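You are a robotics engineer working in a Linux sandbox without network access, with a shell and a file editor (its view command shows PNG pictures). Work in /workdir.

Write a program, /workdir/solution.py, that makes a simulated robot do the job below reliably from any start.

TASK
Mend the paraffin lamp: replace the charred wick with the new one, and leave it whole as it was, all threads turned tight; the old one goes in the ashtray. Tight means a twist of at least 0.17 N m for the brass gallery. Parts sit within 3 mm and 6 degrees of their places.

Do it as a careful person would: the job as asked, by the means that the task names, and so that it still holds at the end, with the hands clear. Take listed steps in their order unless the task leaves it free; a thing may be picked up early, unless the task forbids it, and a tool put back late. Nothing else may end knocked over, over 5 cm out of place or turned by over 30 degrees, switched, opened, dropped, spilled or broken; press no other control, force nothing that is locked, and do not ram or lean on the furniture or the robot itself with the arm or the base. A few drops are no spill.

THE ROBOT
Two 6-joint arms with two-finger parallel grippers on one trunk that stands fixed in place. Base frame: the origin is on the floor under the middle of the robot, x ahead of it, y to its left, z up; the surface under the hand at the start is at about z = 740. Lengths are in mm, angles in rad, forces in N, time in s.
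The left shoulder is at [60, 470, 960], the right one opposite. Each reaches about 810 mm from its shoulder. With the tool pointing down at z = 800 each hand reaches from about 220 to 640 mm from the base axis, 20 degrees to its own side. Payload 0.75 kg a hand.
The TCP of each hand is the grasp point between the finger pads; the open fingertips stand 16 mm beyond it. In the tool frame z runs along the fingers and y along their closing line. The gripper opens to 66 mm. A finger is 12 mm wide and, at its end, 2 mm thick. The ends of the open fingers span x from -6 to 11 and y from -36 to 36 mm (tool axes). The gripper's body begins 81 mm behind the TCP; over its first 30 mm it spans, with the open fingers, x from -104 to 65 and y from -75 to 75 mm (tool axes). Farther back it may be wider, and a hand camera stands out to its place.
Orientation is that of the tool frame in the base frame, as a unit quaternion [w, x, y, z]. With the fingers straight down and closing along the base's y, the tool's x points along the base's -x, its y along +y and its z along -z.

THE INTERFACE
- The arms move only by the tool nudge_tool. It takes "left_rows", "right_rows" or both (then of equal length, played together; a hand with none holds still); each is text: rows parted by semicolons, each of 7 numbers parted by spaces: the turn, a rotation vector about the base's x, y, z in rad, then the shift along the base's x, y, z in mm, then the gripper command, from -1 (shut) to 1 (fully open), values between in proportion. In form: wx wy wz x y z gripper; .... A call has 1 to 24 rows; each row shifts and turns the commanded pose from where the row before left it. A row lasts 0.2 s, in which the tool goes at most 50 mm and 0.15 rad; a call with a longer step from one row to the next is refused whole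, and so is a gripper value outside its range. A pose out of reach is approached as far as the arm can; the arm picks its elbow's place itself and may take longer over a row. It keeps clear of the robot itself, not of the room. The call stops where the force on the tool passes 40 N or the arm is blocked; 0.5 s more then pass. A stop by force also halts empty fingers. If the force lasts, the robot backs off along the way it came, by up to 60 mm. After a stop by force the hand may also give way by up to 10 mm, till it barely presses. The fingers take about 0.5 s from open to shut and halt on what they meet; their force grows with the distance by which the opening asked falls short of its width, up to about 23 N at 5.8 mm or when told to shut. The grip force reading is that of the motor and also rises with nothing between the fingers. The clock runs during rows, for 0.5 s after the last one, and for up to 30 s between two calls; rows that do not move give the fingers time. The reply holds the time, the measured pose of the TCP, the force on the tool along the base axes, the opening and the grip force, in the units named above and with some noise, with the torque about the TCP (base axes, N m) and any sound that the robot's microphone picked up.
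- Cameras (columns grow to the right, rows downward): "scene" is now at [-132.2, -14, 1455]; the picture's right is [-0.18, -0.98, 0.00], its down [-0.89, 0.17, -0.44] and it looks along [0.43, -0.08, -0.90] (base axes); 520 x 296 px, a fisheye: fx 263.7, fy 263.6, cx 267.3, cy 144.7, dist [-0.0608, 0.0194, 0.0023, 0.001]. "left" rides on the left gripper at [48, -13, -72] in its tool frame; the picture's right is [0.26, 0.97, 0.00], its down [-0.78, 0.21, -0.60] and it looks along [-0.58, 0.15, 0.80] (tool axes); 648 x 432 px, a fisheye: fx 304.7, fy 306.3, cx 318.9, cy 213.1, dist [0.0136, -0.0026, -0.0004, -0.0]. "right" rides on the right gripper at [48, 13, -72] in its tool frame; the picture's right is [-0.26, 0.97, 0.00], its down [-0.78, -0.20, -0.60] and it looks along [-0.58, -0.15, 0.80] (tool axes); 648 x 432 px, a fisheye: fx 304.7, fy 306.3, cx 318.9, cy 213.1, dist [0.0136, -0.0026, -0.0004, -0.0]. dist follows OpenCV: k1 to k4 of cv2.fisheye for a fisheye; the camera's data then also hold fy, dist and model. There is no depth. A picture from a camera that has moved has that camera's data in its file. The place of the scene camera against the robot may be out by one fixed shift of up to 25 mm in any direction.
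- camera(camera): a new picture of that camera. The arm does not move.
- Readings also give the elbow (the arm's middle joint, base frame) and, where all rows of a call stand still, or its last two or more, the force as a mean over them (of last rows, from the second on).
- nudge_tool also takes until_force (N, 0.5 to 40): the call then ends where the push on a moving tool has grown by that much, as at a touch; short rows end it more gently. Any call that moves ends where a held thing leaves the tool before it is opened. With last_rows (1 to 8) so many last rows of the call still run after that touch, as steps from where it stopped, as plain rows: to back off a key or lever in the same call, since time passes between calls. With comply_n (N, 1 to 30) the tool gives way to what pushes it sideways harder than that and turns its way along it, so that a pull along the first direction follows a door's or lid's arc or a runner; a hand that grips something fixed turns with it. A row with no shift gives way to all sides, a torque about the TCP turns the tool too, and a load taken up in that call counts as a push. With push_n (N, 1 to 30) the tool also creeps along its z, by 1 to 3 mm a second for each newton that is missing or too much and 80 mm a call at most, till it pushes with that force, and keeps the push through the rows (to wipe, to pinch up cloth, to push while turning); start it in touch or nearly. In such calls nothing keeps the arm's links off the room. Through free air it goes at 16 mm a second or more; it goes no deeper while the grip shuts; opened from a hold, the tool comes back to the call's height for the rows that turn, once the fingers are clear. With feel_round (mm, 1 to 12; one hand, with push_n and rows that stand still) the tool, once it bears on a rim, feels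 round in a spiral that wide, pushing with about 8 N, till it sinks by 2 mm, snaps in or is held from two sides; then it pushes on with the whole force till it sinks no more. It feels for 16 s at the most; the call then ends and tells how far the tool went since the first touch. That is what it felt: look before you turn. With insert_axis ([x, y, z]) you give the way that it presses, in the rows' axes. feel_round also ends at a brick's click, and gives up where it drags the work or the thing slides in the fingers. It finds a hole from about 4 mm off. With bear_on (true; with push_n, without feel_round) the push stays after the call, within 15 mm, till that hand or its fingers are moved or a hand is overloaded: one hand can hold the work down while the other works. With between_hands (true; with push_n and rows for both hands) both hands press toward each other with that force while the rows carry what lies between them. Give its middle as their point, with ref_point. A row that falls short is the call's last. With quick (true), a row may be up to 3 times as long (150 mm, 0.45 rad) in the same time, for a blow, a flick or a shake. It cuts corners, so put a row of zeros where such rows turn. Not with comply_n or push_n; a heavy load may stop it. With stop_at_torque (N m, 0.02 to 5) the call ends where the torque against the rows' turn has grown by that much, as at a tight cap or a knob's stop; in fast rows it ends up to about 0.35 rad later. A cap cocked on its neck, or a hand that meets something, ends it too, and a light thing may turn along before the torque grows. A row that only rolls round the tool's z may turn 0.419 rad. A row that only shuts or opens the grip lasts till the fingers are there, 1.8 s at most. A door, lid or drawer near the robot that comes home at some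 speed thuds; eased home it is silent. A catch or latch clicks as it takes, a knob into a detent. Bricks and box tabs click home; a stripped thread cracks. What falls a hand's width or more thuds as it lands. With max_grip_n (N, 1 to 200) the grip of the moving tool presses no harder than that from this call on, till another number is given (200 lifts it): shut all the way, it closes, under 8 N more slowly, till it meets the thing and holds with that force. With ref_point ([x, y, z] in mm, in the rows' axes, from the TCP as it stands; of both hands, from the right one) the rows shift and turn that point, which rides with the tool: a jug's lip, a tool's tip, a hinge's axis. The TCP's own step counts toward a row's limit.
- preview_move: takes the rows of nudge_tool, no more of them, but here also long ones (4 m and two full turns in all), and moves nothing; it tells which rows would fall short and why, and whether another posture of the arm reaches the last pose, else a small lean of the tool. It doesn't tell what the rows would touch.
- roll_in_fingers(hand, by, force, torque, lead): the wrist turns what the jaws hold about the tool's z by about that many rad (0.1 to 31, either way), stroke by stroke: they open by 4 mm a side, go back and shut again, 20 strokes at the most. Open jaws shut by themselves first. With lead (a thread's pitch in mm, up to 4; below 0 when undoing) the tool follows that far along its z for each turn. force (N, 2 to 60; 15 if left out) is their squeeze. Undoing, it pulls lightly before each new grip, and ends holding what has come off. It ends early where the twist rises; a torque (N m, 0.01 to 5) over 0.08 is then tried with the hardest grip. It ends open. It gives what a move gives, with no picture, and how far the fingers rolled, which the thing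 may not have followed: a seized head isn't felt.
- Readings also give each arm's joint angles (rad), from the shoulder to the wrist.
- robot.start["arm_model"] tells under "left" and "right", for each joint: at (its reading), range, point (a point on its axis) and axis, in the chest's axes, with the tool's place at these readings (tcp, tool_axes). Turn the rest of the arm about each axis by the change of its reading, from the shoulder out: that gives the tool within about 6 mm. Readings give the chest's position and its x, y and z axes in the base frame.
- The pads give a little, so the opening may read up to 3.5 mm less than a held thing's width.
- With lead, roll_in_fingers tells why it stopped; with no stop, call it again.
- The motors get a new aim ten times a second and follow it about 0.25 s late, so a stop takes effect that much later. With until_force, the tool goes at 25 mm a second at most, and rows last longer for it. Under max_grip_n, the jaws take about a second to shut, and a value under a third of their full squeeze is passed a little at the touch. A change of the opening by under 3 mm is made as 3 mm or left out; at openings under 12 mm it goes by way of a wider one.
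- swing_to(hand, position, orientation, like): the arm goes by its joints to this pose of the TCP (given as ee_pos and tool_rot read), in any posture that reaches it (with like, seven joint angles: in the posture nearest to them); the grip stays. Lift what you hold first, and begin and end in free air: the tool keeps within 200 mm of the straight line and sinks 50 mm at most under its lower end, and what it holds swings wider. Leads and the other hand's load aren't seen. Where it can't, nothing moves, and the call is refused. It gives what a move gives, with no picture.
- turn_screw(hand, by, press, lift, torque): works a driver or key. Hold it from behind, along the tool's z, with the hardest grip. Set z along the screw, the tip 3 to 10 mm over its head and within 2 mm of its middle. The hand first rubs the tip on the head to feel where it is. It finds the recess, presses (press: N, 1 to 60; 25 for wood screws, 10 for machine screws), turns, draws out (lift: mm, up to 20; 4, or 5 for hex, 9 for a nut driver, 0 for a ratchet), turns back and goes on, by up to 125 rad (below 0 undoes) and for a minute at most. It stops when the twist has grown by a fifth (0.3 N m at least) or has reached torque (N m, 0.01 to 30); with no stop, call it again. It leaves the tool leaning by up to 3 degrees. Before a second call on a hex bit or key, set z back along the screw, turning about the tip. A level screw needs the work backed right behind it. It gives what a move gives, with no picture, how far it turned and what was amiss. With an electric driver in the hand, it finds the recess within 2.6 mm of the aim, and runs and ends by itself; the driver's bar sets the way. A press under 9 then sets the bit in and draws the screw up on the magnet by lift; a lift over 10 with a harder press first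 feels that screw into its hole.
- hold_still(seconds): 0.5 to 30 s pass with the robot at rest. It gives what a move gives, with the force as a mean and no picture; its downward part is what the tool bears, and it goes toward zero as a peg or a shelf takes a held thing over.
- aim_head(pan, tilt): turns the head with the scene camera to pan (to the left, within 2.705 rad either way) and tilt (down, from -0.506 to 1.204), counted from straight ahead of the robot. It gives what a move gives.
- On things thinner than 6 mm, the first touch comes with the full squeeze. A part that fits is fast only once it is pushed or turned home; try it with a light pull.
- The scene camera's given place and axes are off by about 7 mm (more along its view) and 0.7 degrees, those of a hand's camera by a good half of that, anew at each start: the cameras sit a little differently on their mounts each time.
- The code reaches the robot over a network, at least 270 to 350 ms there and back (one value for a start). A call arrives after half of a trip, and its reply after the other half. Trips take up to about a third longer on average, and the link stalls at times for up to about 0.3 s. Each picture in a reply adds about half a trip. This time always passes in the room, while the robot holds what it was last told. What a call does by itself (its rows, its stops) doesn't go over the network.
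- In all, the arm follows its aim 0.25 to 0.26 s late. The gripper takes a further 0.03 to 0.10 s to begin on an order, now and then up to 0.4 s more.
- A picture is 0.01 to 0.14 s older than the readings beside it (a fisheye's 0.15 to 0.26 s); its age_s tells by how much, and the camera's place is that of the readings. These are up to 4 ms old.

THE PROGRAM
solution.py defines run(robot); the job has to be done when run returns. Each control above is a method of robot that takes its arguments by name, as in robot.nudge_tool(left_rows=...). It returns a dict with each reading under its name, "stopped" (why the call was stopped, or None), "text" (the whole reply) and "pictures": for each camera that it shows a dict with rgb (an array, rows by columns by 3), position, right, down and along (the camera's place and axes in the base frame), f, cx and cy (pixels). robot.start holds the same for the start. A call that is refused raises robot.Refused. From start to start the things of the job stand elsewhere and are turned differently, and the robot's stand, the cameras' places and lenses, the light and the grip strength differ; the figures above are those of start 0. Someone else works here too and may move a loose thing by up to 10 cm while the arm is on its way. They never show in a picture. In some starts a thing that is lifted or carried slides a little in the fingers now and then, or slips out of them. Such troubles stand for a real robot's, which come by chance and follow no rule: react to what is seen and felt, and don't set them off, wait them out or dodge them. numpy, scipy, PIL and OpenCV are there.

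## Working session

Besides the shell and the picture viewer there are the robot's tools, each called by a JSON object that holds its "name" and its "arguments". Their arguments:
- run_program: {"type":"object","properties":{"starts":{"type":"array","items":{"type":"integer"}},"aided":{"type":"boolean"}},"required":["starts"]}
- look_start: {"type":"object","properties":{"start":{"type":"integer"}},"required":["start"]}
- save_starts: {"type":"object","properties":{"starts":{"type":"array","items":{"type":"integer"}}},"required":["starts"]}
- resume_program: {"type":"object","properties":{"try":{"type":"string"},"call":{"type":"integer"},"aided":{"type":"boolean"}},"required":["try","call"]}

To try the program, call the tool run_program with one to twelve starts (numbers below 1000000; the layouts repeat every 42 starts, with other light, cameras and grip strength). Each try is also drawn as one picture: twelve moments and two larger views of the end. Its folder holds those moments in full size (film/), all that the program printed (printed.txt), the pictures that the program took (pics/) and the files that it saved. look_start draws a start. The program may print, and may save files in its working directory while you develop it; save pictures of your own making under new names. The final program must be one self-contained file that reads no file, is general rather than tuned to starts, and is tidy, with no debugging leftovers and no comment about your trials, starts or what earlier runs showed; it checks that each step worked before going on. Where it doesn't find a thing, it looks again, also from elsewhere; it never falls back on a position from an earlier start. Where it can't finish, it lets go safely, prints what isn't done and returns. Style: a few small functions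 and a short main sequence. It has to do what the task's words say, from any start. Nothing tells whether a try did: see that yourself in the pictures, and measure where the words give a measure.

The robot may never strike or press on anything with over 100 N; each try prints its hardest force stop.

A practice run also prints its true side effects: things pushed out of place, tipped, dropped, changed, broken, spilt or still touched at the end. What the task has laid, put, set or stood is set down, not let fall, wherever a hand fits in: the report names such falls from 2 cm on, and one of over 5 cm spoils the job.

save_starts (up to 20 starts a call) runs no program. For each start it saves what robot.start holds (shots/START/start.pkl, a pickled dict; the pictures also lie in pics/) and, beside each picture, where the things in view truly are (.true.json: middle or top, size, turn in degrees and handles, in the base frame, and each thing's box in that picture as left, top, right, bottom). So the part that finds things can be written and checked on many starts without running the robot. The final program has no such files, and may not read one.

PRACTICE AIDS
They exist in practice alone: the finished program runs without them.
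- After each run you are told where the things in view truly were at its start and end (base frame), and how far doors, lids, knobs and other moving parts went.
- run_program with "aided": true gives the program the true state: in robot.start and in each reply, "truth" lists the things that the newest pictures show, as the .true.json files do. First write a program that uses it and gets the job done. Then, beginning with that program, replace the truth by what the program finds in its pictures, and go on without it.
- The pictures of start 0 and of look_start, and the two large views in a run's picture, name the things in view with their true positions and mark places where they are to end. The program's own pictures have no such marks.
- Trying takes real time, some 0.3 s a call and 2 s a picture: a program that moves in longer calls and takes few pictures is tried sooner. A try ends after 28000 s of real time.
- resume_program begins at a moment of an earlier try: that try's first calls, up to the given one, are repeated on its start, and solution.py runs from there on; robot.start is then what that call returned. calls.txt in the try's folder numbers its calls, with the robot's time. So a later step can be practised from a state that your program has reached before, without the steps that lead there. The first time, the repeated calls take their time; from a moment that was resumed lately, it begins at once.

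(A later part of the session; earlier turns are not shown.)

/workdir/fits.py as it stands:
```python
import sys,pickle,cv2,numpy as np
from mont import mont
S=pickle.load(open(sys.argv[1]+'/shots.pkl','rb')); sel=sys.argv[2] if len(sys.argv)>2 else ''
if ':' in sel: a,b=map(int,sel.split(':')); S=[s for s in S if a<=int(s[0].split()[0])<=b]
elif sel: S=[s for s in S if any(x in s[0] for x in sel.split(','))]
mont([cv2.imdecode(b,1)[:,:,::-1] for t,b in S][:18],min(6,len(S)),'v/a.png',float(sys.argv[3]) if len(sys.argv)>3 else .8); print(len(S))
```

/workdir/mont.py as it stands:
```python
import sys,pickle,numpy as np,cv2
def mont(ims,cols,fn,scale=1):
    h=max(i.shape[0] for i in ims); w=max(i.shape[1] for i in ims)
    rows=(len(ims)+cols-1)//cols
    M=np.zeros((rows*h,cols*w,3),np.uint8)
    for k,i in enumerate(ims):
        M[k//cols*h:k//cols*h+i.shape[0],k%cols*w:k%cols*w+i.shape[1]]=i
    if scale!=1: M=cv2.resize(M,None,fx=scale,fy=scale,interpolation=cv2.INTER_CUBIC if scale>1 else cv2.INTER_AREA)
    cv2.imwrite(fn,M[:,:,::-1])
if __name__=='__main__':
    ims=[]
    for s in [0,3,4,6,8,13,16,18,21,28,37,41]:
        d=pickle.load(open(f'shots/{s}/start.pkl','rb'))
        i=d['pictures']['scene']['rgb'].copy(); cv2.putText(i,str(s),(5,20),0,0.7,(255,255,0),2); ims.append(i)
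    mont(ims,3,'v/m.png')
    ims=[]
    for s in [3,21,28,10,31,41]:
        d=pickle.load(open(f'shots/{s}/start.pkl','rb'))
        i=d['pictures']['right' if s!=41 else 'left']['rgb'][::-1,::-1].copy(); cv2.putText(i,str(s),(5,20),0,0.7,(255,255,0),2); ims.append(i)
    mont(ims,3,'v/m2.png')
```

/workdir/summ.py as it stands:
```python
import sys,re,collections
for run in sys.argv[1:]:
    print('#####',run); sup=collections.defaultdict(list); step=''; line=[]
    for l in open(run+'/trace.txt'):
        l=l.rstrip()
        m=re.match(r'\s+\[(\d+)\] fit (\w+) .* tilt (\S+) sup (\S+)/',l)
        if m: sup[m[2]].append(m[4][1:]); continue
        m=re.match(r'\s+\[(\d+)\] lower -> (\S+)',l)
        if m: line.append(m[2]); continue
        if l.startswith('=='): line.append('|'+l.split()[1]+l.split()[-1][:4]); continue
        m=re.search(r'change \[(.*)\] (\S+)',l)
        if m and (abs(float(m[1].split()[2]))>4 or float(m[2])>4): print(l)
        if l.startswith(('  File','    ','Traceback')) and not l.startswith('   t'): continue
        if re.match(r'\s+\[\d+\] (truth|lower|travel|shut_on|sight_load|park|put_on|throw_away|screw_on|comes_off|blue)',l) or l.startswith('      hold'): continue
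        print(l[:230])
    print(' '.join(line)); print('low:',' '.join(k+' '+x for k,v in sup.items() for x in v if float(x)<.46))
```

```bash
cd /workdir && python summ.py runs/029_start3 runs/029_start10 runs/029_start14 runs/029_start1 | cut -c1-200
```

```text
##### runs/029_start3
cal left off [0. 0. 0. 0. 0. 0.] mount [ 4.4  1.   1.  -0.3  0.2  0.1] lamp [367.2  29.  748.2] n 4 cost 3.4
   [25] straddle foot [368.   28.6 929.5] z [  8.9 -12.6 -55.2] j6 -0.040 w 66.0 F [-0.4, 1.1, 0.0] T [-0.02, 0.12, 0.14]
   [27] DROP shade up 19 side 0.0
dropped on purpose
   [30] MISHAP t=69
   [34] recover foot [342.4  65.5 999.7] z [  0.3  -0.2 -57.3] j6 -0.042 w 66.0 F [4.7, -7.4, 3.0] T [0.16, -0.05, 0.13]
   [45] straddle foot [369.   26.1 930.8] z [  9.1 -13.3 -55. ] j6 -0.040 w 66.0 F [-1.2, 0.5, 0.1] T [0.05, -0.07, 0.0]
   [71] straddle foot [366.4  29.5 938.2] z [  5.8  -8.1 -56.4] j6 -0.031 w 66.0 F [-0.7, 3.0, -1.7] T [-0.09, 0.03, -0.03]
   [74] DROP chimney up 25 side 1.7
dropped on purpose
   [77] MISHAP t=161
   [81] recover foot [ 329.3   83.1 1008.6] z [  0.    0.3 -57.3] j6 -0.038 w 65.6 F [6.8, -9.6, 3.2] T [0.06, 0.13, -0.01]
   [93] straddle foot [347.5  47.7 939.4] z [ 22.6 -25.5 -46.1] j6 0.157 w 65.6 F [1.9, -2.3, 1.8] T [0.14, 0.04, 0.02]
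   [122] straddle foot [365.5  31.8 846.2] z [  0.3  -0.6 -57.3] j6 -0.042 w 66.0 F [-1.8, 5.2, 0.6] T [0.04, 0.13, -0.03]
   [163] straddle foot [368.1  28.7 848.6] z [  3.2  -4.6 -57. ] j6 -0.038 w 66.0 F [0.4, 0.4, -1.0] T [0.0, 0.07, -0.05]
   [166] DROP cone up 25 side 3.3
dropped on purpose
   [169] MISHAP t=384
   [173] recover foot [349.   57.9 929. ] z [ -0.1   0.2 -57.3] j6 -0.037 w 66.0 F [3.7, -5.2, -1.8] T [-0.09, 0.01, 0.04]
   [183] straddle foot [372.   26.3 840.7] z [  8.7  -4.2 -56.5] j6 0.037 w 66.0 F [1.0, -0.9, -0.1] T [-0.04, 0.05, -0.06]
the fingers missed the cone
   [186] MISHAP t=444
   [190] recover foot [350.   55.4 922.4] z [ -0.    0.3 -57.3] j6 -0.028 w 65.6 F [1.9, -4.3, -2.3] T [-0.01, -0.11, 0.04]
   [200] straddle foot [372.   26.  841.1] z [  8.7  -3.8 -56.5] j6 0.038 w 65.6 F [0.8, -0.1, -0.6] T [0.02, 0.1, -0.08]
the fingers missed the cone
   [203] MISHAP t=500
   [207] recover foot [352.7  54.1 919.8] z [  0.3   0.5 -57.3] j6 -0.028 w 65.6 F [1.2, -1.1, -2.4] T [-0.01, -0.07, 0.13]
   [217] straddle foot [371.2  24.9 840. ] z [  8.3  -3.7 -56.6] j6 0.033 w 65.6 F [3.0, -3.8, -0.1] T [0.09, 0.08, -0.09]
the fingers missed the cone
   [220] MISHAP t=557
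   [224] recover foot [346.8  52.9 918.2] z [ -0.1   0.4 -57.3] j6 -0.026 w 65.6 F [3.0, -4.8, -1.7] T [0.1, 0.06, 0.0]
   [234] straddle foot [367.8  30.3 845.5] z [  2.3  -6.1 -56.9] j6 -0.070 w 65.6 F [-5.9, 8.4, -0.1] T [-0.01, 0.04, 0.05]
   [262] straddle foot [368.4  29.9 843.8] z [ 18.7 -27.4 -46.7] j6 -0.063 w 42.0 F [-4.3, 4.7, -0.2] T [-0.12, -0.07, 0.05]
the fingers missed the charred wick
   [265] MISHAP t=665
   [269] recover foot [346.   60.5 912.8] z [  0.1  -0.1 -57.3] j6 -0.040 w 42.4 F [-0.5, 0.7, -1.9] T [-0.02, -0.01, -0.08]
   [277] straddle foot [370.5  28.5 845.9] z [ 19.5 -26.8 -46.7] j6 -0.023 w 42.4 F [-3.1, 3.1, -0.4] T [-0.12, -0.08, 0.04]
   [310] straddle foot [289.4 -70.9 772.3] z [  6.1 -13.4 -55.4] j6 -0.033 w 41.6 F [-4.1, 9.5, 0.7] T [-0.07, -0.02, 0.03]
   [344] straddle foot [420.8 192.4 756.5] z [  3.9  -3.1 -57.1] j6 -0.049 w 66.0 F [-2.8, 0.6, -0.6] T [0.11, 0.04, 0.06]
   [383] straddle foot [269.  216.5 768.9] z [  0.1   0.3 -57.3] j6 -0.040 w 66.0 F [-1.2, -0.4, -1.2] T [0.06, -0.09, 0.04]
   [418] straddle foot [364.7  33.  845.9] z [  0.4  -0.7 -57.3] j6 -0.038 w 66.0 F [-4.2, 6.4, -1.3] T [-0.06, 0.05, -0.04]
   twists turned 13.4 0.11 0.16 0.21 0.18 0.18 0.19 0.17 0.17 0.22 0.20 0.18 0.21 0.13 0.18 0.17 0.17 0.15 0.17 0.15 0.19 0.15 0.15 0.15 0.20 0.22 0.21 0.28 0.40 0.44
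   [471] straddle foot [437.9 363.8 839.4] z [  9.7  -2.8 -56.4] j6 -0.037 w 66.0 F [-4.5, 1.8, -0.5] T [0.04, -0.07, -0.06]
   [504] straddle foot [276.4 354.3 795.5] z [ 12.9  -7.1 -55.4] j6 -0.047 w 66.0 F [-4.8, 1.8, -0.5] T [-0.01, -0.1, -0.07]
   [507] DROP shade up 29 side 2.7
dropped on purpose
   [510] MISHAP t=1088
   [514] recover foot [218.  385.4 918.2] z [ -0.2  -0.2 -57.3] j6 -0.051 w 66.0 F [2.6, -0.7, -1.5] T [-0.11, -0.02, -0.06]
   [523] straddle foot [279.6 350.4 795.8] z [ 12.8  -7.1 -55.4] j6 -0.051 w 66.0 F [-2.2, 0.2, 0.1] T [-0.06, -0.09, -0.05]
      hold [18.8 -0.1 67.1] [-15.   -0.  -55.3] change [-0.6 -0.1 -6.5] 0.2
real time 1829 cpu 256 sim 1171
|[0]get_ |[14]shad 0.1 -0.9 1.5 |[60]chim 0.3 -0.3 2.4 |[110]gall -1.1 1.7 |[153]cone -0.2 0.1 0.6 -1.2 -1.9 2.1 |[249]wick -1.2 0.6 -0.6 |[299]wick -1.7 0.0 |[334]cone -0.7 -2.0 |[368]gall -0.4 1.4 -
low: CHIMNEY .24 CHIMNEY .36 CONE .45 CONE .41 CONE .43 CONE .42 CONE .43 CONE .41 CONE .45
##### runs/029_start10
cal left off [0. 0. 0. 0. 0. 0.] mount [ 0.8 -2.  -7.4 -0.6 -0.1  0. ] lamp [470.5 129.8 748.6] n 4 cost 4.8
   [25] straddle foot [469.6 130.4 931. ] z [ 12.2 -10.  -55.1] j6 -0.003 w 65.9 F [-4.3, 4.3, -1.0] T [-0.09, -0.08, 0.01]
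   [51] straddle foot [470.1 127.6 937.9] z [  8.1  -6.6 -56.3] j6 -0.003 w 65.9 F [6.8, -6.6, 0.8] T [0.01, 0.0, 0.04]
   [84] straddle foot [464.  132.4 844.4] z [  0.9  -0.3 -57.3] j6 -0.003 w 65.9 F [0.1, -0.7, -0.3] T [0.09, 0.08, 0.02]
   [102] DROP gallery up 20 side 0.0
dropped on purpose
   [105] MISHAP t=216
   [109] recover foot [436.3 153.9 936.5] z [  0.4  -0.1 -57.3] j6 0.000 w 65.9 F [10.4, -8.0, 2.0] T [0.09, 0.07, -0.07]
   [121] straddle foot [469.7 139.1 849.7] z [  1.2  -0.3 -57.3] j6 0.002 w 65.9 F [-8.2, 6.8, -0.2] T [-0.05, -0.01, -0.06]
   [149] straddle foot [470.7 133.9 848.6] z [  4.5  -2.7 -57.1] j6 -0.005 w 65.9 F [0.2, -1.4, 1.3] T [0.05, 0.05, 0.08]
   [151] DROP cone up 20 side 0.0
dropped on purpose
   [154] MISHAP t=321
   [158] recover foot [449.1 153.  920.4] z [  0.2  -0.  -57.3] j6 0.000 w 65.9 F [0.8, 1.0, -3.3] T [-0.04, -0.08, 0.03]
   [168] straddle foot [477.7 134.3 841.7] z [ 11.6  -5.7 -55.8] j6 0.051 w 65.9 F [-2.6, 2.9, -0.5] T [-0.09, -0.04, -0.08]
the fingers missed the cone
   [171] MISHAP t=367
   [175] recover foot [450.5 153.8 924.8] z [  0.3  -0.6 -57.3] j6 -0.005 w 65.9 F [-5.7, 4.7, -1.1] T [0.05, -0.07, 0.02]
   [185] straddle foot [475.4 133.  841.5] z [ 10.5  -1.9 -56.3] j6 0.082 w 65.9 F [-3.5, 3.5, 0.6] T [-0.13, -0.04, -0.08]
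the fingers missed the cone
   [188] MISHAP t=411
   [192] recover foot [447.3 157.1 918.2] z [ -0.4   0.5 -57.3] j6 0.000 w 65.9 F [-3.9, 3.0, -4.5] T [-0.06, -0.07, -0.01]
   [201] straddle foot [470.8 133.7 846.8] z [  5.3  -2.1 -57. ] j6 0.021 w 65.9 F [-4.1, 4.3, -0.2] T [0.04, 0.01, 0.0]
   [232] straddle foot [471.8 132.9 845.2] z [ 18.3 -15.5 -52. ] j6 0.000 w 41.9 F [-1.2, 1.1, -0.6] T [-0.1, -0.07, -0.04]
   [234] DROP charred wick up 18 side 0.0
dropped on purpose
   [237] MISHAP t=505
   [241] recover foot [442.7 156.4 915.6] z [ -0.1  -0.2 -57.3] j6 -0.007 w 42.2 F [-7.8, 6.8, -2.6] T [-0.03, -0.11, -0.04]
   [250] straddle foot [474.  133.5 845. ] z [ 19.4 -15.  -51.8] j6 0.007 w 42.2 F [-2.7, 1.9, -1.0] T [-0.04, -0.11, 0.03]
   [279] straddle foot [337.4   6.  776. ] z [  7.3 -13.3 -55.3] j6 -0.005 w 41.9 F [-5.1, 10.1, 2.1] T [-0.04, -0.05, 0.01]
   [282] DROP new wick up 21 side 1.8
dropped on purpose
   [285] MISHAP t=585
   [289] recover foot [302.3  61.2 918.9] z [ -0.3  -0.  -57.3] j6 0.000 w 41.6 F [1.7, -2.7, -2.1] T [-0.12, 0.03, -0.05]
   [297] straddle foot [338.3   2.7 776.8] z [  7.8 -13.5 -55.1] j6 0.005 w 41.6 F [-0.2, 0.1, -1.0] T [0.09, 0.04, -0.06]
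   [328] straddle foot [523.2 295.4 754. ] z [  4.8  -1.9 -57.1] j6 -0.002 w 65.6 F [-4.1, 2.1, 0.2] T [0.06, 0.01, 0.06]
   [363] straddle foot [369.3 318.4 768.6] z [ -0.4   0.2 -57.3] j6 -0.003 w 65.9 F [-3.4, 1.9, -0.4] T [-0.07, -0.05, 0.08]
   [365] DROP gallery up 22 side 0.0
dropped on purpose
   [368] MISHAP t=703
   [372] recover foot [314.3 346.7 922.8] z [  0.5  -0.2 -57.3] j6 0.007 w 65.9 F [4.5, -1.9, 1.4] T [0.12, 0.05, -0.06]
   [384] straddle foot [374.2 317.6 769.1] z [  0.2   0.  -57.3] j6 -0.007 w 65.9 F [0.3, 0.8, 0.1] T [0.01, 0.14, -0.1]
   [416] straddle foot [469.  136.5 850.2] z [  0.2  -0.1 -57.3] j6 -0.005 w 65.9 F [-3.5, 3.4, 0.4] T [-0.11, -0.05, -0.03]
   twists turned 12.7 0.18 0.15 0.19 0.16 0.23 0.18 0.15 0.15 0.16 0.14 0.15 0.17 0.19 0.22 0.18 0.15 0.18 0.16 0.13 0.19 0.16 0.20 0.18 0.18 0.39 0.47
   [467] straddle foot [542.6 465.9 836.7] z [ 10.2   0.2 -56.4] j6 0.002 w 65.9 F [2.1, 0.1, 1.7] T [-0.09, 0.1, 0.04]
      hold [ 21.8  -0.  111.8] [ -9.7  -0.  -56.5] change [-0.9 -0.  -9.2] 0.3
   [499] straddle foot [380.9 455.1 794.2] z [ 14.7  -0.6 -55.4] j6 -0.002 w 65.9 F [-0.9, 1.9, -0.3] T [0.03, 0.14, -0.04]
   [502] DROP shade up 30 side 2.7
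dropped on purpose
   [505] MISHAP t=913
   [509] recover foot [312.6 459.9 921.9] z [  0.    0.2 -57.3] j6 0.010 w 65.6 F [-2.7, 0.3, -1.0] T [-0.07, -0.05, -0.09]
   [518] straddle foot [379.2 456.3 793.9] z [ 14.5  -0.6 -55.4] j6 -0.010 w 65.6 F [0.5, -1.4, -1.7] T [-0.03, 0.13, 0.08]
real time 1483 cpu 184 sim 987
|[0]get_ |[14]shad 0.5 -0.6 |[41]chim 0.4 0.1 |[69]gall -0.4 0.1 -0.2 |[137]cone -0.5 0.6 0.5 0.4 -1.3 |[218]wick -0.3 -0.2 0.8 |[270]wick 0.6 0.3 -1.0 |[317]cone -1.7 -1.0 |[351]gall 0.5 0.8 1.2 0.5 
low: CONE .41
##### runs/029_start14
cal left off [0. 0. 0. 0. 0. 0.] mount [-5.6 -4.2  5.7 -0.3  0.2 -0.1] lamp [466.7 179.8 748.3] n 4 cost 2.5
   [25] straddle foot [466.  179.3 930.2] z [ 12.6  -9.  -55.2] j6 -0.009 w 65.9 F [-2.9, 1.2, -1.3] T [0.01, -0.12, -0.04]
   [53] straddle foot [466.9 178.7 935.9] z [  8.6  -6.1 -56.3] j6 -0.010 w 65.9 F [0.8, -2.4, 1.2] T [0.02, 0.14, -0.02]
   [55] DROP chimney up 20 side 0.0
dropped on purpose
   [58] MISHAP t=124
   [62] recover foot [ 414.5  215.8 1009.3] z [ -0.3   0.2 -57.3] j6 -0.012 w 65.5 F [11.1, -7.6, 2.9] T [0.08, 0.02, 0.05]
   [71] straddle foot [466.7 180.3 936.6] z [  9.3  -6.8 -56.1] j6 -0.014 w 65.5 F [-1.0, 0.3, -1.4] T [-0.01, -0.14, 0.02]
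   [99] straddle foot [464.8 181.5 845.3] z [  0.1  -0.3 -57.3] j6 -0.017 w 65.5 F [4.8, -3.9, 0.9] T [-0.02, 0.09, 0.03]
   [141] straddle foot [465.8 180.2 847.7] z [  4.1  -3.  -57.1] j6 -0.009 w 65.9 F [0.6, 0.2, -0.1] T [-0.01, 0.12, -0.03]
   [143] DROP cone up 19 side 0.0
dropped on purpose
   [146] MISHAP t=301
   [150] recover foot [439.6 198.9 927.9] z [  0.1  -0.2 -57.3] j6 -0.009 w 65.9 F [5.7, -3.3, -2.0] T [-0.07, -0.09, 0.0]
   [161] straddle foot [470.4 180.4 842.4] z [ 10.1  -3.4 -56.3] j6 0.042 w 65.9 F [-6.9, 5.0, -0.5] T [-0.08, -0.05, -0.05]
the fingers missed the cone
   [164] MISHAP t=347
   [168] recover foot [443.1 199.3 919.2] z [ -0.3   0.1 -57.3] j6 -0.010 w 65.9 F [0.4, -0.4, -2.0] T [-0.06, -0.1, -0.03]
   [178] straddle foot [469.7 177.3 841.7] z [ 10.3  -5.3 -56.1] j6 0.031 w 65.9 F [-1.5, 0.5, 0.6] T [0.06, -0.03, -0.06]
the fingers missed the cone
   [181] MISHAP t=392
   [185] recover foot [442.8 197.1 921. ] z [  0.2  -0.1 -57.3] j6 -0.003 w 65.9 F [-3.8, 3.0, -2.4] T [-0.02, -0.09, -0.02]
   [195] straddle foot [471.4 177.4 841.8] z [ 10.1  -4.4 -56.2] j6 0.014 w 65.9 F [0.9, 0.3, 0.7] T [-0.01, -0.01, -0.13]
the fingers missed the cone
   [198] MISHAP t=436
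   [202] recover foot [444.9 198.5 919.1] z [  0.3   0.  -57.3] j6 -0.010 w 65.5 F [-1.0, -1.0, -2.1] T [0.0, -0.14, 0.07]
   [211] straddle foot [465.  180.1 848. ] z [  4.4  -4.  -57. ] j6 -0.019 w 65.5 F [-2.6, 2.0, 0.6] T [0.03, -0.13, -0.05]
   [241] straddle foot [467.  179.  845.6] z [ 12.5  -8.8 -55.2] j6 -0.010 w 42.1 F [-0.8, 0.1, 0.7] T [0.01, -0.08, 0.05]
   [270] straddle foot [336.9  79.9 773.1] z [  8.6 -12.2 -55.3] j6 -0.009 w 42.5 F [-0.3, 1.2, 0.5] T [0.07, 0.08, 0.05]
   [273] DROP new wick up 20 side 0.1
dropped on purpose
   [276] MISHAP t=567
   [280] recover foot [297.4 137.2 918.9] z [  0.    0.2 -57.3] j6 -0.012 w 41.3 F [-0.4, 1.2, -2.4] T [-0.09, -0.04, -0.04]
   [289] straddle foot [337.3  80.4 774. ] z [  9.4 -13.1 -55. ] j6 -0.010 w 41.3 F [2.2, -2.4, -0.6] T [0.06, 0.13, -0.02]
   [320] straddle foot [520.9 346.1 756.5] z [  4.2  -1.2 -57.1] j6 -0.005 w 65.9 F [-4.4, 2.0, 0.1] T [-0.06, 0.07, -0.1]
   [322] DROP cone up 20 side 0.0
dropped on purpose
   [325] MISHAP t=634
   [329] recover foot [459.6 361.5 921.4] z [  0.1   0.  -57.3] j6 -0.005 w 65.5 F [11.6, -2.0, -0.4] T [0.0, 0.13, 0.02]
   [339] straddle foot [523.1 345.8 755.4] z [  4.4  -1.2 -57.1] j6 -0.003 w 65.5 F [-9.5, 2.8, 1.6] T [-0.06, -0.08, 0.1]
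   [375] straddle foot [368.7 365.3 767.1] z [ -0.7  -0.2 -57.3] j6 -0.009 w 65.9 F [1.4, -0.8, -2.0] T [0.05, -0.06, 0.06]
   [377] DROP gallery up 20 side 0.0
dropped on purpose
   [380] MISHAP t=709
   [384] recover foot [308.5 384.3 922.6] z [  0.5  -0.2 -57.3] j6 -0.009 w 65.9 F [4.0, -1.9, 2.7] T [0.09, 0.09, 0.06]
   [395] straddle foot [368.3 365.1 768.5] z [ -0.3   0.1 -57.3] j6 -0.012 w 65.9 F [-1.5, -0.1, -1.4] T [0.0, -0.11, 0.09]
   [428] straddle foot [464.5 181.2 849.8] z [  0.3  -0.3 -57.3] j6 -0.009 w 65.9 F [-4.1, 2.2, 0.2] T [0.02, -0.12, 0.04]
   twists turned 12.7 0.17 0.13 0.16 0.19 0.18 0.18 0.12 0.14 0.15 0.16 0.19 0.21 0.21 0.24 0.09 0.23 0.11 0.14 0.16 0.12 0.13 0.14 0.12 0.18 0.37 0.42
   [478] straddle foot [538.1 515.5 837.6] z [ 10.    0.4 -56.4] j6 -0.007 w 65.9 F [-2.4, -0.7, 0.7] T [-0.03, -0.01, -0.04]
   [480] DROP chimney up 19 side 0.0
dropped on purpose
   [483] MISHAP t=859
   [487] recover foot [473.1 507.3 921.9] z [  0.7   0.1 -57.3] j6 -0.007 w 65.5 F [12.0, 0.4, 0.6] T [0.0, -0.1, 0.07]
   [497] straddle foot [535.7 515.7 837.4] z [ 11.    0.6 -56.2] j6 -0.010 w 65.5 F [-3.2, 0.2, 0.2] T [-0.04, 0.12, 0.02]
   [531] straddle foot [378.7 505.5 794.2] z [ 14.8   1.8 -55.3] j6 0.000 w 65.5 F [-1.1, 1.2, -1.8] T [0.04, -0.11, -0.07]
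   [533] DROP shade up 23 side 0.0
dropped on purpose
   [536] MISHAP t=938
   [540] recover foot [308.3 494.3 919.1] z [ -0.4  -0.5 -57.3] j6 -0.014 w 65.5 F [-2.4, -1.3, -2.1] T [-0.02, -0.08, 0.07]
   [549] straddle foot [378.1 505.9 793.8] z [ 14.8   1.7 -55.3] j6 -0.016 w 65.5 F [-1.4, 1.4, -0.5] T [-0.02, 0.13, -0.08]
real time 1544 cpu 201 sim 1008
|[0]get_ |[14]shad -0.4 -0.4 |[42]chim -0.5 0.2 0.3 |[88]gall 0.3 0.6 |[131]cone -0.2 -0.4 -0.1 -0.3 0.3 0.4 |[228]wick 0.0 0.3 |[260]wick -0.7 -0.4 -0.8 |[311]cone -0.6 -0.9 0.4 |[360]gall -1.1 -0.2 
low: CONE .45 CONE .45 CONE .43
##### runs/029_start1
cal left off [0. 0. 0. 0. 0. 0.] mount [-1.1 -1.3  1.6 -0.2 -0.4 -0. ] lamp [529.4 230.  748.4] n 4 cost 5.9
   [24] straddle foot [532.1 229.5 931.9] z [ 14.3  -7.1 -55. ] j6 -0.005 w 66.0 F [-0.9, 0.0, 0.1] T [0.05, 0.1, 0.04]
   [27] DROP shade up 26 side 1.5
dropped on purpose
   [30] MISHAP t=70
   [34] recover foot [ 483.4  251.5 1019.4] z [  0.3  -0.1 -57.3] j6 -0.005 w 66.0 F [2.1, -0.9, 0.6] T [0.03, 0.11, 0.05]
   [43] straddle foot [531.3 232.3 931.5] z [ 14.1  -6.7 -55.1] j6 -0.003 w 66.0 F [-2.7, 0.9, 0.4] T [0.08, 0.09, 0.0]
   [69] straddle foot [530.6 229.1 937.5] z [  8.7  -4.5 -56.5] j6 -0.012 w 66.0 F [4.3, -2.3, 1.9] T [0.09, 0.14, 0.04]
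   [98] straddle foot [528.4 231.7 846.1] z [  0.4  -0.9 -57.3] j6 -0.009 w 65.7 F [2.2, -0.8, 0.3] T [0.06, 0.1, 0.04]
   [117] DROP gallery up 25 side 2.7
dropped on purpose
   [120] MISHAP t=286
   [124] recover foot [489.8 250.6 940.7] z [ -0.7   0.1 -57.3] j6 -0.005 w 66.0 F [4.0, -2.5, -2.8] T [0.06, 0.09, 0.0]
   [138] straddle foot [526.6 231.3 849.9] z [  1.6  -1.5 -57.3] j6 -0.012 w 66.0 F [-2.9, 1.1, -1.0] T [-0.04, -0.12, -0.04]
   [163] straddle foot [531.9 227.8 848.4] z [  5.4  -2.6 -57. ] j6 -0.003 w 66.0 F [1.7, -0.5, 0.4] T [0.04, 0.08, -0.06]
   [166] DROP cone up 24 side 0.9
dropped on purpose
   [169] MISHAP t=420
   [173] recover foot [503.5 245.7 927. ] z [  0.1  -0.  -57.3] j6 -0.003 w 66.0 F [13.3, -4.6, 0.9] T [-0.03, 0.1, -0.09]
   [183] straddle foot [534.6 223.7 853.3] z [  0.1   6.5 -56.9] j6 -0.258 w 66.0 F [4.8, -1.0, 2.2] T [0.02, 0.09, -0.07]
   [213] straddle foot [529.6 229.9 846.3] z [ 13.1  -6.6 -55.4] j6 -0.007 w 41.9 F [-2.9, 0.4, -0.5] T [0.03, 0.09, -0.08]
   [262] straddle foot [424.8  56.4 759.8] z [ 19.2  -2.6 -53.9] j6 1.054 w 41.6 F [-1.1, 1.4, 0.4] T [0.09, 0.11, -0.03]
   [265] DROP new wick up 22 side 3.3
dropped on purpose
   [268] MISHAP t=671
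   [288] recover foot [409.5  78.1 839.3] z [  0.    0.1 -57.3] j6 -0.007 w 42.2 F [2.2, -3.0, -0.1] T [0.15, 0.07, 0.11]
the left hand can't get at [456.  44. 755.]
cal right off [0. 0. 0. 0. 0. 0.] mount [-3.8 -2.5  3.2 -0.3  0.1  0. ] lamp [523.  231.7 746.7] n 4 cost 24.4
the right hand can't get at [456.  44. 755.]
the left hand can't get at [456.  44. 755.]
the right hand can't get at [456.  44. 755.]
the left hand can't get at [456.  44. 755.]
the right hand can't get at [456.  44. 755.]
the left hand can't get at [456.  44. 755.]
Stopped, as the left hand can't get at [456.  44. 755.].
Not done: put on the new wick
Not done: put on the cone
Not done: put on the gallery
Not done: put on the chimney
Not done: put on the shade
real time 1261 cpu 183 sim 797
|[0]get_ |[14]shad -0.0 -0.0 0.1 |[59]chim -0.1 1.5 |[86]gall -0.2 -0.7 1.5 |[153]cone -0.3 0.5 1.5 |[200]wick 0.4 -1.1 |[232]wick 0.8
low: GALLERY .41 CONE .41 WICK .11 WICK .27 WICK .35 WICK .37 WICK .42 WICK .36 WICK .24 WICK .26 WICK .34 WICK .38 WICK .42 WICK .37 WICK .34 WICK .26
```

```bash
cd /workdir && free -m; nproc; cat /sys/fs/cgroup/memory.max /sys/fs/cgroup/memory.events /sys/fs/cgroup/memory.peak 2>/dev/null; dmesg 2>/dev/null | tail -5; cat vv.py t30.py; df -h . | tail -1
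```

```text
               total        used        free      shared  buff/cache   available
Mem:            3984         300        3743          13         129        3684
Swap:              0           0           0
2
import json,cv2,time,numpy as np,glob,pickle,sys
for f in ('a_geo','b_see','c_parts','d_hand','e_job'): exec(open(f'src/{f}.py').read())
np.set_printoptions(precision=1,suppress=True,linewidth=200)
from mont import mont
def load(f):
    p=json.load(open(f)); p['rgb']=cv2.imread(f[:-5]+'.png')[:,:,::-1].copy(); return p
def fits(run,shape=None,n=None):
    js=[(f,json.load(open(f))) for f in sorted(glob.glob(run+'/pics/*.json')) if 'true' not in f]; out=[]
    for v in pickle.load(open(run+'/views.pkl','rb')):
        if shape and v['shape']!=shape or n and v['n']!=n or not v['pic']: continue
        f=[f for f,j in js if np.allclose(j['position'],v['pic']['position'],atol=.06) and np.allclose(j['along'],v['pic']['along'],atol=2e-3)][-1]
        w=View(load(f),v['camera'],[(Fingers(g) if s=='Fingers' else globals()[s],p) for s,g,p in v['screens']]); w.d=v; w.f=f; out.append(w)
    return out
def rings(w,place,R,s=6,pad=30):
    im=cv2.resize((255*(w.rgb/255.)**.7).astype(np.uint8),None,fx=s,fy=s,interpolation=cv2.INTER_CUBIC); a=np.linspace(0,2*np.pi,48); A=[]
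    for k,(r,z) in enumerate(R):
        U=w.project(carry(place,np.c_[r*np.cos(a),r*np.sin(a),0*a+z])); A+=list(U)
        for u in U: cv2.circle(im,tuple(np.round((u+.5)*s-.5).astype(int)),1,[(0,255,255),(255,0,255),(0,255,0),(255,255,255),(0,0,255)][k%5],-1)
    lo=np.maximum(np.min(A,0)-pad,0).astype(int)*s; hi=(np.max(A,0)+pad).astype(int)*s
    return im[lo[1]:hi[1],lo[0]:hi[0]][::-1,::-1]
from t19 import *
np.set_printoptions(precision=2,linewidth=200)
run='runs/027_start49'
S=pickle.load(open(run+'/states.pkl','rb')); L=pickle.load(open(run+'/log.pkl','rb'))
def job(run,n):
    S=pickle.load(open(run+'/states.pkl','rb')); L=pickle.load(open(run+'/log.pkl','rb')); s=S[n]
    j=layout(0); P=[j.old_wick,j.new_wick,*j.covers]
    r=[r for _,_,r in L[1:] if r['n']<=n and 'left_joint angles' in r][-1]
    for h,d in zip((j.hand,j.other),s['hands']): vars(h).update(d); h.read(r)
    vars(j).update(s['job']); j.stack=[P[i] for i in s['stack']]; j.hand.load=None if s['held'] is None else P[s['held']]
    for p,(a,b) in zip(P,s['parts']): p.place=a
    return j
if __name__=='__main__':
    for n in sorted(S):
        j=job(run,n); h=j.hand; print(n,'cmd-read',step_between(h.chain(h.joints)[0],h.command)*[1,1,1,57,57,57])
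    j=job(run,224); h=j.hand
    def play(steps):
        C=h.command
        for s in steps:
            C=moved(C,s); print(s*[1,1,1,57,57,57],'%.1f'%norm(s[:3]),C[:3,3],'%.1f'%norm(h.wrist(C)))
    h.play=play
    T=j.hover(j.new_wick,j.grasp(j.new_wick)[0]); print(T,h.posture(T),h.overreach(T)); h.fly(T,j.level())
/dev/vda        252G  3.0G   79G   4% /
```

```bash
cd /workdir && grep -nE 'fit|truth|MISHAP|DROP|missed|shut_on' runs/029_start14/trace.txt | sed -n '/DROP cone up 19/,/\[24[0-9]\]/p' | cut -c1-180 | head -70; python fits.py runs/029_start14 150:205
```

```text
186:   [143] DROP cone up 19 side 0.0
187:      [144] truth burner cone [470.0, 180.0, 854.0] yaw -90.0 tilt 0 foot 841.0
188:      [144] truth charred wick [470.0, 181.0, 840.0] yaw -90.0 tilt 0 foot 820.0
190:   [146] MISHAP t=301
192:   [150] fit CONE at [466.9 178.6 837.6] d=[ 1.1 -1.4 -3.9] tilt 1.2 sup 0.68/0.59 n 137 (0.6s)
193:   [150] fit CONE at [471.  178.3 835.4] d=[ 5.1 -1.7 -6.2] tilt 5.7 sup 0.70/0.66 n 140 (21.4s)
196:   [153] fit CONE at [472.2 179.7 836.1] d=[1.2 1.4 0.7] tilt 6.9 sup 0.45/0.00 n 331 (0.2s)
197:   [153] fit CONE at [472.2 179.7 836.3] d=[1.2 1.4 0.9] tilt 7.3 sup 0.45/0.00 n 331 (1.3s)
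208:      [162] truth burner cone [469.0, 179.0, 855.0] yaw -91.0 tilt 1 foot 841.0
209:      [162] truth charred wick [470.0, 179.0, 840.0] yaw -90.0 tilt 0 foot 820.0
210:the fingers missed the cone
211:      [163] truth burner cone [469.0, 179.0, 854.0] yaw -91.0 tilt 0 foot 841.0
212:   [164] MISHAP t=347
214:   [168] fit CONE at [466.1 177.9 838.3] d=[ 0.2 -2.  -3.2] tilt 1.1 sup 0.60/0.59 n 166 (0.5s)
215:   [168] fit CONE at [469.1 177.6 837.1] d=[ 3.3 -2.4 -4.4] tilt 5.5 sup 0.65/0.63 n 149 (21.3s)
218:   [170] fit CONE at [470.8 177.2 834.4] d=[ 1.6 -0.5 -2.7] tilt 6.4 sup 0.48/0.00 n 313 (0.3s)
219:   [170] fit CONE at [470.7 177.  834.9] d=[ 1.6 -0.7 -2.3] tilt 6.8 sup 0.50/0.42 n 315 (1.5s)
229:      [179] truth burner cone [469.0, 179.0, 855.0] yaw -91.0 tilt 0 foot 841.0
230:the fingers missed the cone
231:      [180] truth burner cone [469.0, 179.0, 854.0] yaw -91.0 tilt 0 foot 841.0
232:   [181] MISHAP t=392
234:   [185] fit CONE at [466.8 177.5 838.2] d=[ 0.9 -2.5 -3.3] tilt 0.9 sup 0.62/0.59 n 176 (0.6s)
235:   [185] fit CONE at [470.1 177.  836.8] d=[ 4.2 -3.  -4.8] tilt 5.2 sup 0.70/0.66 n 149 (20.8s)
238:   [187] fit CONE at [471.6 176.8 835.1] d=[ 1.6 -0.2 -1.7] tilt 6.6 sup 0.43/0.00 n 323 (0.2s)
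239:   [187] fit CONE at [471.8 177.2 835.7] d=[ 1.7  0.3 -1.1] tilt 7.6 sup 0.47/0.00 n 325 (1.5s)
250:      [196] truth burner cone [469.0, 180.0, 855.0] yaw -92.0 tilt 1 foot 841.0
251:the fingers missed the cone
252:      [197] truth burner cone [469.0, 179.0, 854.0] yaw -92.0 tilt 0 foot 841.0
253:   [198] MISHAP t=436
255:   [202] fit CONE at [466.7 178.8 838.2] d=[ 0.8 -1.2 -3.4] tilt 1.0 sup 0.62/0.57 n 170 (0.6s)
256:   [202] fit CONE at [470.7 178.4 836.4] d=[ 4.8 -1.6 -5.1] tilt 6.6 sup 0.59/0.59 n 140 (19.7s)
259:   [204] fit CONE at [465.  179.2 840.8] d=[-1.6  0.4  2.6] tilt 0.6 sup 0.64/0.37 n 323 (0.2s)
260:   [204] fit CONE at [470.3 177.2 835.6] d=[ 3.7 -1.6 -2.6] tilt 6.4 sup 0.50/0.00 n 325 (1.4s)
270:      [212] truth burner cone [469.0, 180.0, 855.0] yaw -92.0 tilt 0 foot 841.0
271:   [212] shut_on foot [464.8 180.2 848. ] z [  4.3  -4.  -57. ] j6 -0.019 w 31.6 F [-5.6, 4.2, -1.0] T [0.01, -0.14, -0.01]
272:      [213] truth burner cone [469.0, 179.0, 883.0] yaw -92.0 tilt 0 foot 870.0
273:      [213] truth charred wick [469.0, 179.0, 840.0] yaw -90.0 tilt 0 foot 820.0
274:      [214] truth burner cone [521.0, 345.0, 791.0] yaw -71.0 tilt 1 foot 777.0
275:      [215] truth burner cone [527.0, 346.0, 788.0] yaw -71.0 tilt 1 foot 774.0
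277:   [216] fit CONE at [523.5 345.4 773.7] d=[0.6 0.1 0.3] tilt 1.4 sup 0.64/0.00 n 359 (0.2s)
281:      [217] truth burner cone [529.0, 346.0, 782.0] yaw -71.0 tilt 0 foot 769.0
283:      [218] truth burner cone [528.0, 347.0, 773.0] yaw -71.0 tilt 1 foot 759.0
285:      [219] truth burner cone [526.0, 346.0, 767.0] yaw -71.0 tilt 1 foot 753.0
287:      [220] truth burner cone [525.0, 346.0, 764.0] yaw -71.0 tilt 1 foot 750.0
289:      [221] truth burner cone [525.0, 347.0, 763.0] yaw -71.0 tilt 1 foot 749.0
291:      [222] truth burner cone [525.0, 346.0, 763.0] yaw -71.0 tilt 1 foot 749.0
294:      [225] truth burner cone [526.0, 346.0, 763.0] yaw -71.0 tilt 0 foot 749.0
296:      [226] truth burner cone [527.0, 346.0, 762.0] yaw -71.0 tilt 0 foot 749.0
297:   [228] fit CONE at [522.9 345.1 749.3] d=[ 0.2 -0.2  0.5] tilt 0.6 sup 0.75/0.00 n 319 (0.2s)
298:   [228] fit CONE at [522.9 345.1 749.3] d=[ 0.3 -0.2  0.5] tilt 0.7 sup 0.74/0.00 n 319 (1.3s)
302:   [230] fit WICK at [336.7  81.1 749.4] d=[-90.4   9.8   0.4] tilt 0.1 sup 0.63/0.44 n 87 (0.4s)
306:   [234] fit WITH_WICK at [465.3 179.7 749.6] d=[-0.6 -0.3  0.1] tilt 0.2 sup 0.64/0.37 n 540 (0.4s)
316:      [242] truth charred wick [470.0, 180.0, 840.0] yaw -90.0 tilt 0 foot 820.0
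16
```

View /workdir/v/a.png

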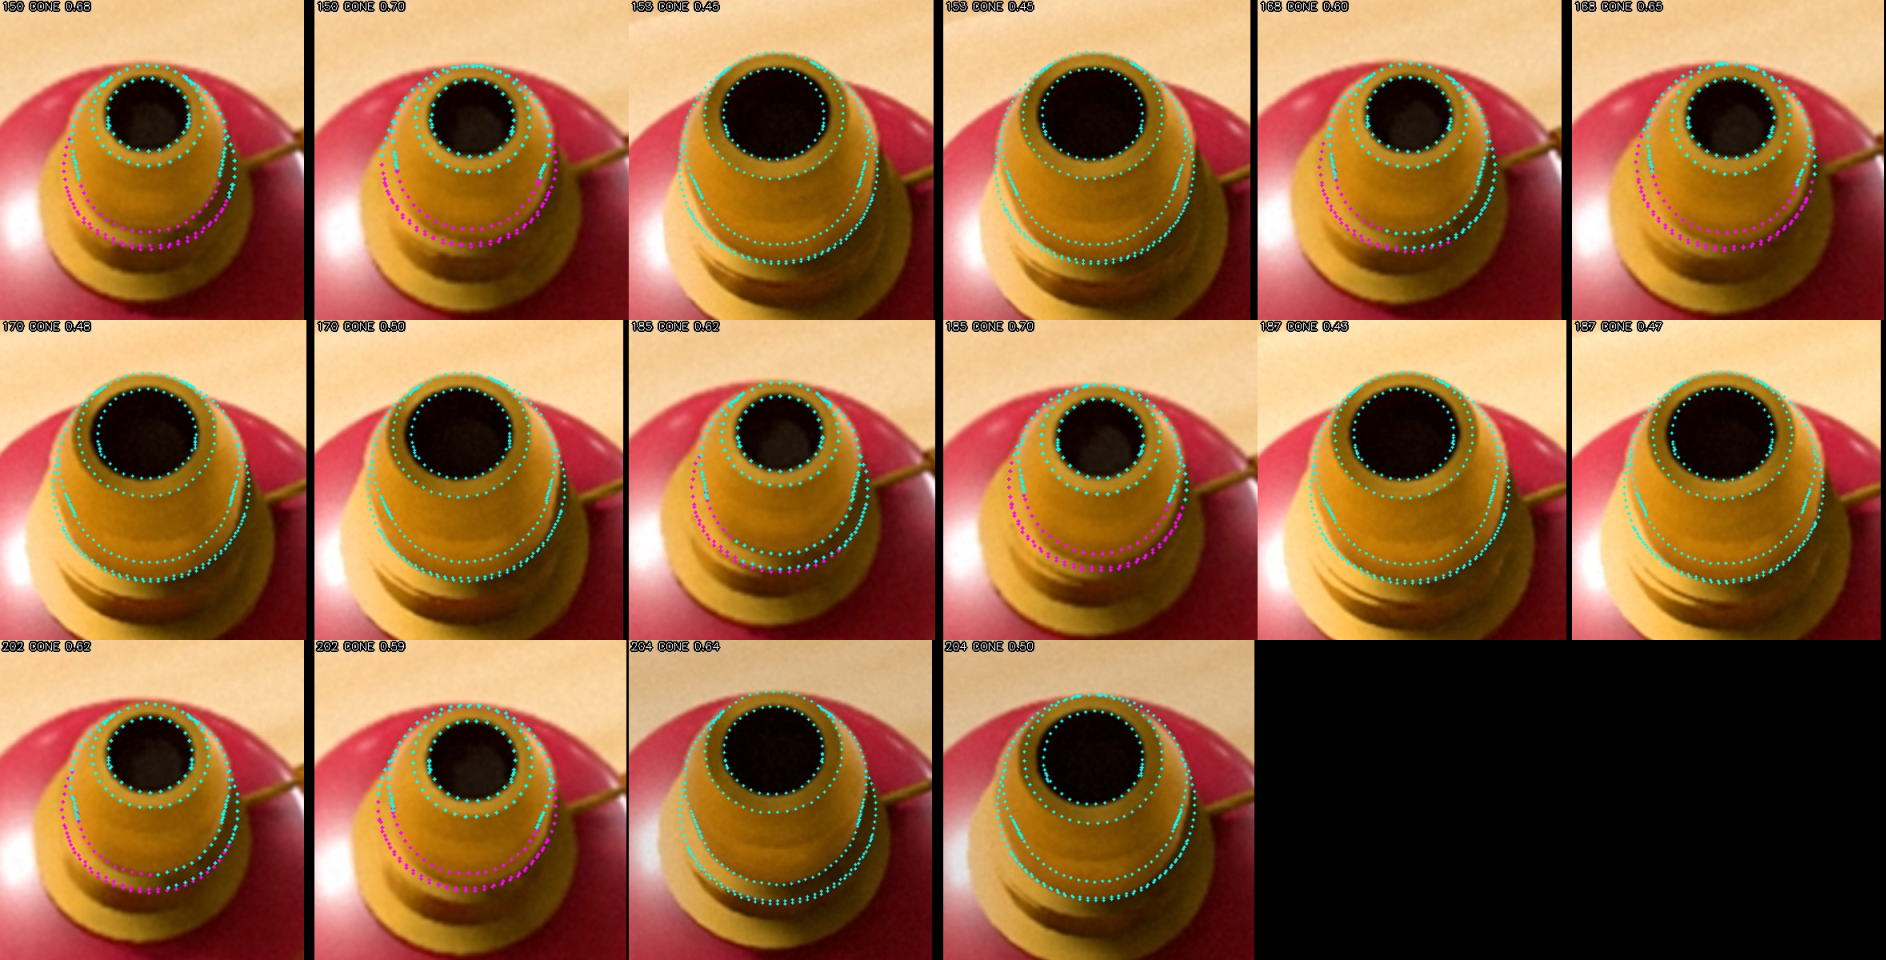

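```bash
cd /workdir && grep -nE 'fit|truth|MISHAP|DROP|missed|^the|cal ' runs/029_start22/trace.txt | cut -c1-150 | head -60; cat t32.py; cat fits.py
```

```text
2:      [1] truth wick [422.0, 171.0, 769.0] yaw 140.0 tilt 0 foot 749.0
3:      [1] truth glass chimney [520.0, 230.0, 903.0] yaw -90.0 tilt 0 foot 848.0
4:      [1] truth opal shade [520.0, 230.0, 915.0] yaw -90.0 tilt 0 foot 885.0
5:      [1] truth brass gallery [520.0, 230.0, 843.0] yaw -90.0 tilt 0 foot 825.0
6:      [1] truth ashtray [383.0, 32.0, 758.0] yaw -82.0 tilt 0 foot 749.0
7:      [1] truth lamp font [520.0, 230.0, 795.0] yaw -90.0 tilt 0 foot 749.0
8:   [6] fit LAMP at [527.  233.6 746.1] d=[ 77.  133.6  -2.9] tilt 0.2 sup 0.67/0.63 n 180 (1.6s)
9:   [14] fit Fingers at [-1.6 -5.9  3.2] d=[-1.6 -5.9  3.2] tilt 0.5 sup 0.92/0.00 n 424 (1.1s)
10:   [14] fit LAMP at [526.3 234.5 750.1] d=[-0.7  0.9  1.1] tilt 1.7 sup 0.73/0.51 n 545 (3.4s)
11:   [14] fit LAMP at [532.5 234.4 752. ] d=[5.5 0.8 3. ] tilt 1.8 sup 0.75/0.38 n 532 (3.4s)
12:   [14] fit LAMP at [536.9 232.  749.9] d=[ 9.9 -1.6  0.9] tilt 1.4 sup 0.73/0.46 n 575 (3.3s)
13:   [14] fit LAMP at [530.4 234.9 755.2] d=[3.3 1.3 6.2] tilt 2.0 sup 0.73/0.45 n 644 (3.4s)
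14:cal left off [0. 0. 0. 0. 0. 0.] mount [ 1.6  5.8 -3.3 -0.3  0.   0.3] lamp [515.7 229.7 748.7] n 4 cost 5.6
17:   [17] fit LAMP at [514.3 229.6 748.1] d=[-1.4 -0.1 -0.6] tilt 0.2 sup 0.66/0.56 n 341 (0.6s)
28:      [27] truth opal shade [522.0, 230.0, 930.0] yaw -90.0 tilt 1 foot 900.0
29:   [27] DROP shade up 21 side 0.0
30:      [28] truth opal shade [521.0, 230.0, 915.0] yaw -90.0 tilt 0 foot 885.0
32:   [30] MISHAP t=71
34:   [34] fit SHADE at [515.8 228.8 883.6] d=[ 1.5 -0.8 -0.1] tilt 0.2 sup 0.73/0.31 n 552 (1.5s)
35:   [34] fit SHADE at [515.8 228.8 883.5] d=[ 1.5 -0.8 -0.1] tilt 0.2 sup 0.73/0.51 n 552 (57.6s)
38:   [37] fit SHADE at [515.5 229.2 884.2] d=[-0.3  0.4  0.6] tilt 0.2 sup 0.67/0.56 n 478 (0.4s)
39:   [37] fit SHADE at [515.6 229.2 884.2] d=[-0.2  0.4  0.6] tilt 0.2 sup 0.66/0.56 n 479 (2.5s)
49:      [46] truth glass chimney [520.0, 229.0, 903.0] yaw -91.0 tilt 0 foot 848.0
50:      [46] truth opal shade [521.0, 229.0, 915.0] yaw -89.0 tilt 1 foot 884.0
52:      [47] truth opal shade [523.0, 227.0, 995.0] yaw -90.0 tilt 0 foot 965.0
53:      [48] truth opal shade [427.0, 554.0, 811.0] yaw -49.0 tilt 2 foot 779.0
54:      [49] truth opal shade [426.0, 553.0, 811.0] yaw -49.0 tilt 1 foot 779.0
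55:      [50] truth opal shade [433.0, 557.0, 806.0] yaw -49.0 tilt 1 foot 774.0
57:   [51] fit SHADE at [429.  557.4 776.5] d=[1.  0.6 1.2] tilt 0.5 sup 0.75/0.00 n 570 (0.5s)
61:      [52] truth opal shade [434.0, 558.0, 801.0] yaw -48.0 tilt 1 foot 769.0
63:      [53] truth opal shade [433.0, 555.0, 791.0] yaw -48.0 tilt 0 foot 761.0
65:      [54] truth opal shade [432.0, 555.0, 783.0] yaw -48.0 tilt 1 foot 752.0
67:      [55] truth opal shade [431.0, 555.0, 780.0] yaw -48.0 tilt 1 foot 749.0
71:      [58] truth opal shade [431.0, 555.0, 779.0] yaw -48.0 tilt 0 foot 749.0
73:   [62] fit SHADE at [426.4 554.5 748.8] d=[ 0.1 -0.4 -0.9] tilt 0.5 sup 0.73/0.62 n 510 (0.4s)
74:   [62] fit SHADE at [426.3 554.5 748.8] d=[ 0.1 -0.4 -0.9] tilt 0.5 sup 0.73/0.00 n 510 (2.8s)
78:      [65] truth burner cone [520.0, 230.0, 854.0] yaw -90.0 tilt 0 foot 841.0
79:      [65] truth charred wick [520.0, 230.0, 840.0] yaw -90.0 tilt 0 foot 820.0
80:   [65] fit WITH_GALLERY at [515.1 229.  750.1] d=[ 0.8 -0.7  2. ] tilt 0.2 sup 0.58/0.35 n 296 (0.3s)
90:      [73] truth glass chimney [520.0, 229.0, 903.0] yaw -91.0 tilt 1 foot 847.0
92:      [74] truth glass chimney [521.0, 229.0, 920.0] yaw -91.0 tilt 1 foot 865.0
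93:   [74] DROP chimney up 23 side 0.0
94:      [75] truth glass chimney [520.0, 230.0, 903.0] yaw -94.0 tilt 0 foot 848.0
96:   [77] MISHAP t=168
98:   [81] fit CHIMNEY at [513.8 230.5 849.3] d=[-1.3  1.5  0.2] tilt 0.3 sup 0.64/0.59 n 285 (0.9s)
99:   [81] fit CHIMNEY at [513.7 230.6 849.2] d=[-1.4  1.7  0.1] tilt 0.5 sup 0.64/0.59 n 285 (29.8s)
102:   [83] fit CHIMNEY at [515.3 230.1 848.5] d=[ 1.6 -0.6 -0.8] tilt 0.2 sup 0.66/0.00 n 372 (0.4s)
103:   [83] fit CHIMNEY at [515.3 230.1 848.5] d=[ 1.6 -0.6 -0.8] tilt 0.2 sup 0.65/0.00 n 372 (1.8s)
114:      [92] truth glass chimney [520.0, 231.0, 903.0] yaw -94.0 tilt 0 foot 848.0
116:      [93] truth glass chimney [522.0, 230.0, 932.0] yaw -94.0 tilt 0 foot 877.0
117:      [94] truth glass chimney [564.0, 330.0, 774.0] yaw -7.0 tilt 98 foot 729.0
119:the left hand was stopped in row 5 (left hand): the held thing left the tool; the commanded pose is now the measured one
120:   [96] MISHAP t=237
122:   [100] fit CHIMNEY at [404.9 121.1 748.9] d=[-106.4 -175.6   -0.1] tilt 0.3 sup 0.19/0.16 n 227 (1.3s)
124:   [102] fit CHIMNEY at [399.6 181.6 748.6] d=[-117.3 -216.    -0.4] tilt 0.2 sup 0.15/0.14 n 105 (1.3s)
126:   [104] fit CHIMNEY at [359.7  90.9 749.1] d=[-149.8 -103.2    0.1] tilt 0.3 sup 0.17/0.17 n 202 (1.4s)
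128:   [106] fit CHIMNEY at [397.7  62.7 748.8] d=[-92.2 -59.2   0.1] tilt 0.1 sup 0.13/0.13 n 174 (1.5s)
130:   [108] fit CHIMNEY at [394.8  61.7 748.6] d=[-96.3  81.8  -0.1] tilt 0.4 sup 0.21/0.20 n 227 (1.5s)
132:   [110] fit CHIMNEY at [525.8 160.5 748.3] d=[  34.7 -118.    -0.4] tilt 0.1 sup 0.19/0.16 n 128 (1.3s)
134:   [112] fit CHIMNEY at [279.4 636.2 748.7] d=[-217.4  163.4    0. ] tilt 0.0 sup 0.18/0.16 n 81 (1.1s)
from vv import fits,mont
from t30 import *
run='runs/028_start46'; j=job(run,182); p=j.new_wick
for n in (199,201,203,205,207,223,225,247,249,271,273,295):
    w=fits(run,'WICK',n)[0]; pt=carry(w.d['guesses'][0],(0,0,20.5))*(1,1,0)+(0,0,749); t=time.time()
    pts=j.vacant(j.on_board(pt+grid(260,2.2),-70),p)
    f=scan(w,WICK,pts,76); g=scan(w,WICK,pts,0); print(n,f.place[:3,3],'%.2f'%f.support,f.count,f.sure,'| up %.2f'%g.support,g.count,g.sure,'%.1f'%(time.time()-t))
for s in (0,1,3,28):
  for c in ('scene','left','right'):
    for t in json.load(open(f'shots/{s}/pics/000_{c}.true.json'))['things']:
        if 'leaf' in t['name'] and c=='scene': print(s,layout(s).site,{k:v for k,v in t.items() if k!='box'})
L=pickle.load(open(run+'/log.pkl','rb'))
print({str({k:v for k,v in x.items() if k!='box'}) for _,_,r in L[1:] if r.get('truth') for x in (r['truth']['things'] if isinstance(r['truth'],dict) else r['truth']) if 'leaf' in x['name']})
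import sys,pickle,cv2,numpy as np
from mont import mont
S=pickle.load(open(sys.argv[1]+'/shots.pkl','rb')); sel=sys.argv[2] if len(sys.argv)>2 else ''
if ':' in sel: a,b=map(int,sel.split(':')); S=[s for s in S if a<=int(s[0].split()[0])<=b]
elif sel: S=[s for s in S if any(x in s[0] for x in sel.split(','))]
mont([cv2.imdecode(b,1)[:,:,::-1] for t,b in S][:18],min(6,len(S)),'v/a.png',float(sys.argv[3]) if len(sys.argv)>3 else .8); print(len(S))
```

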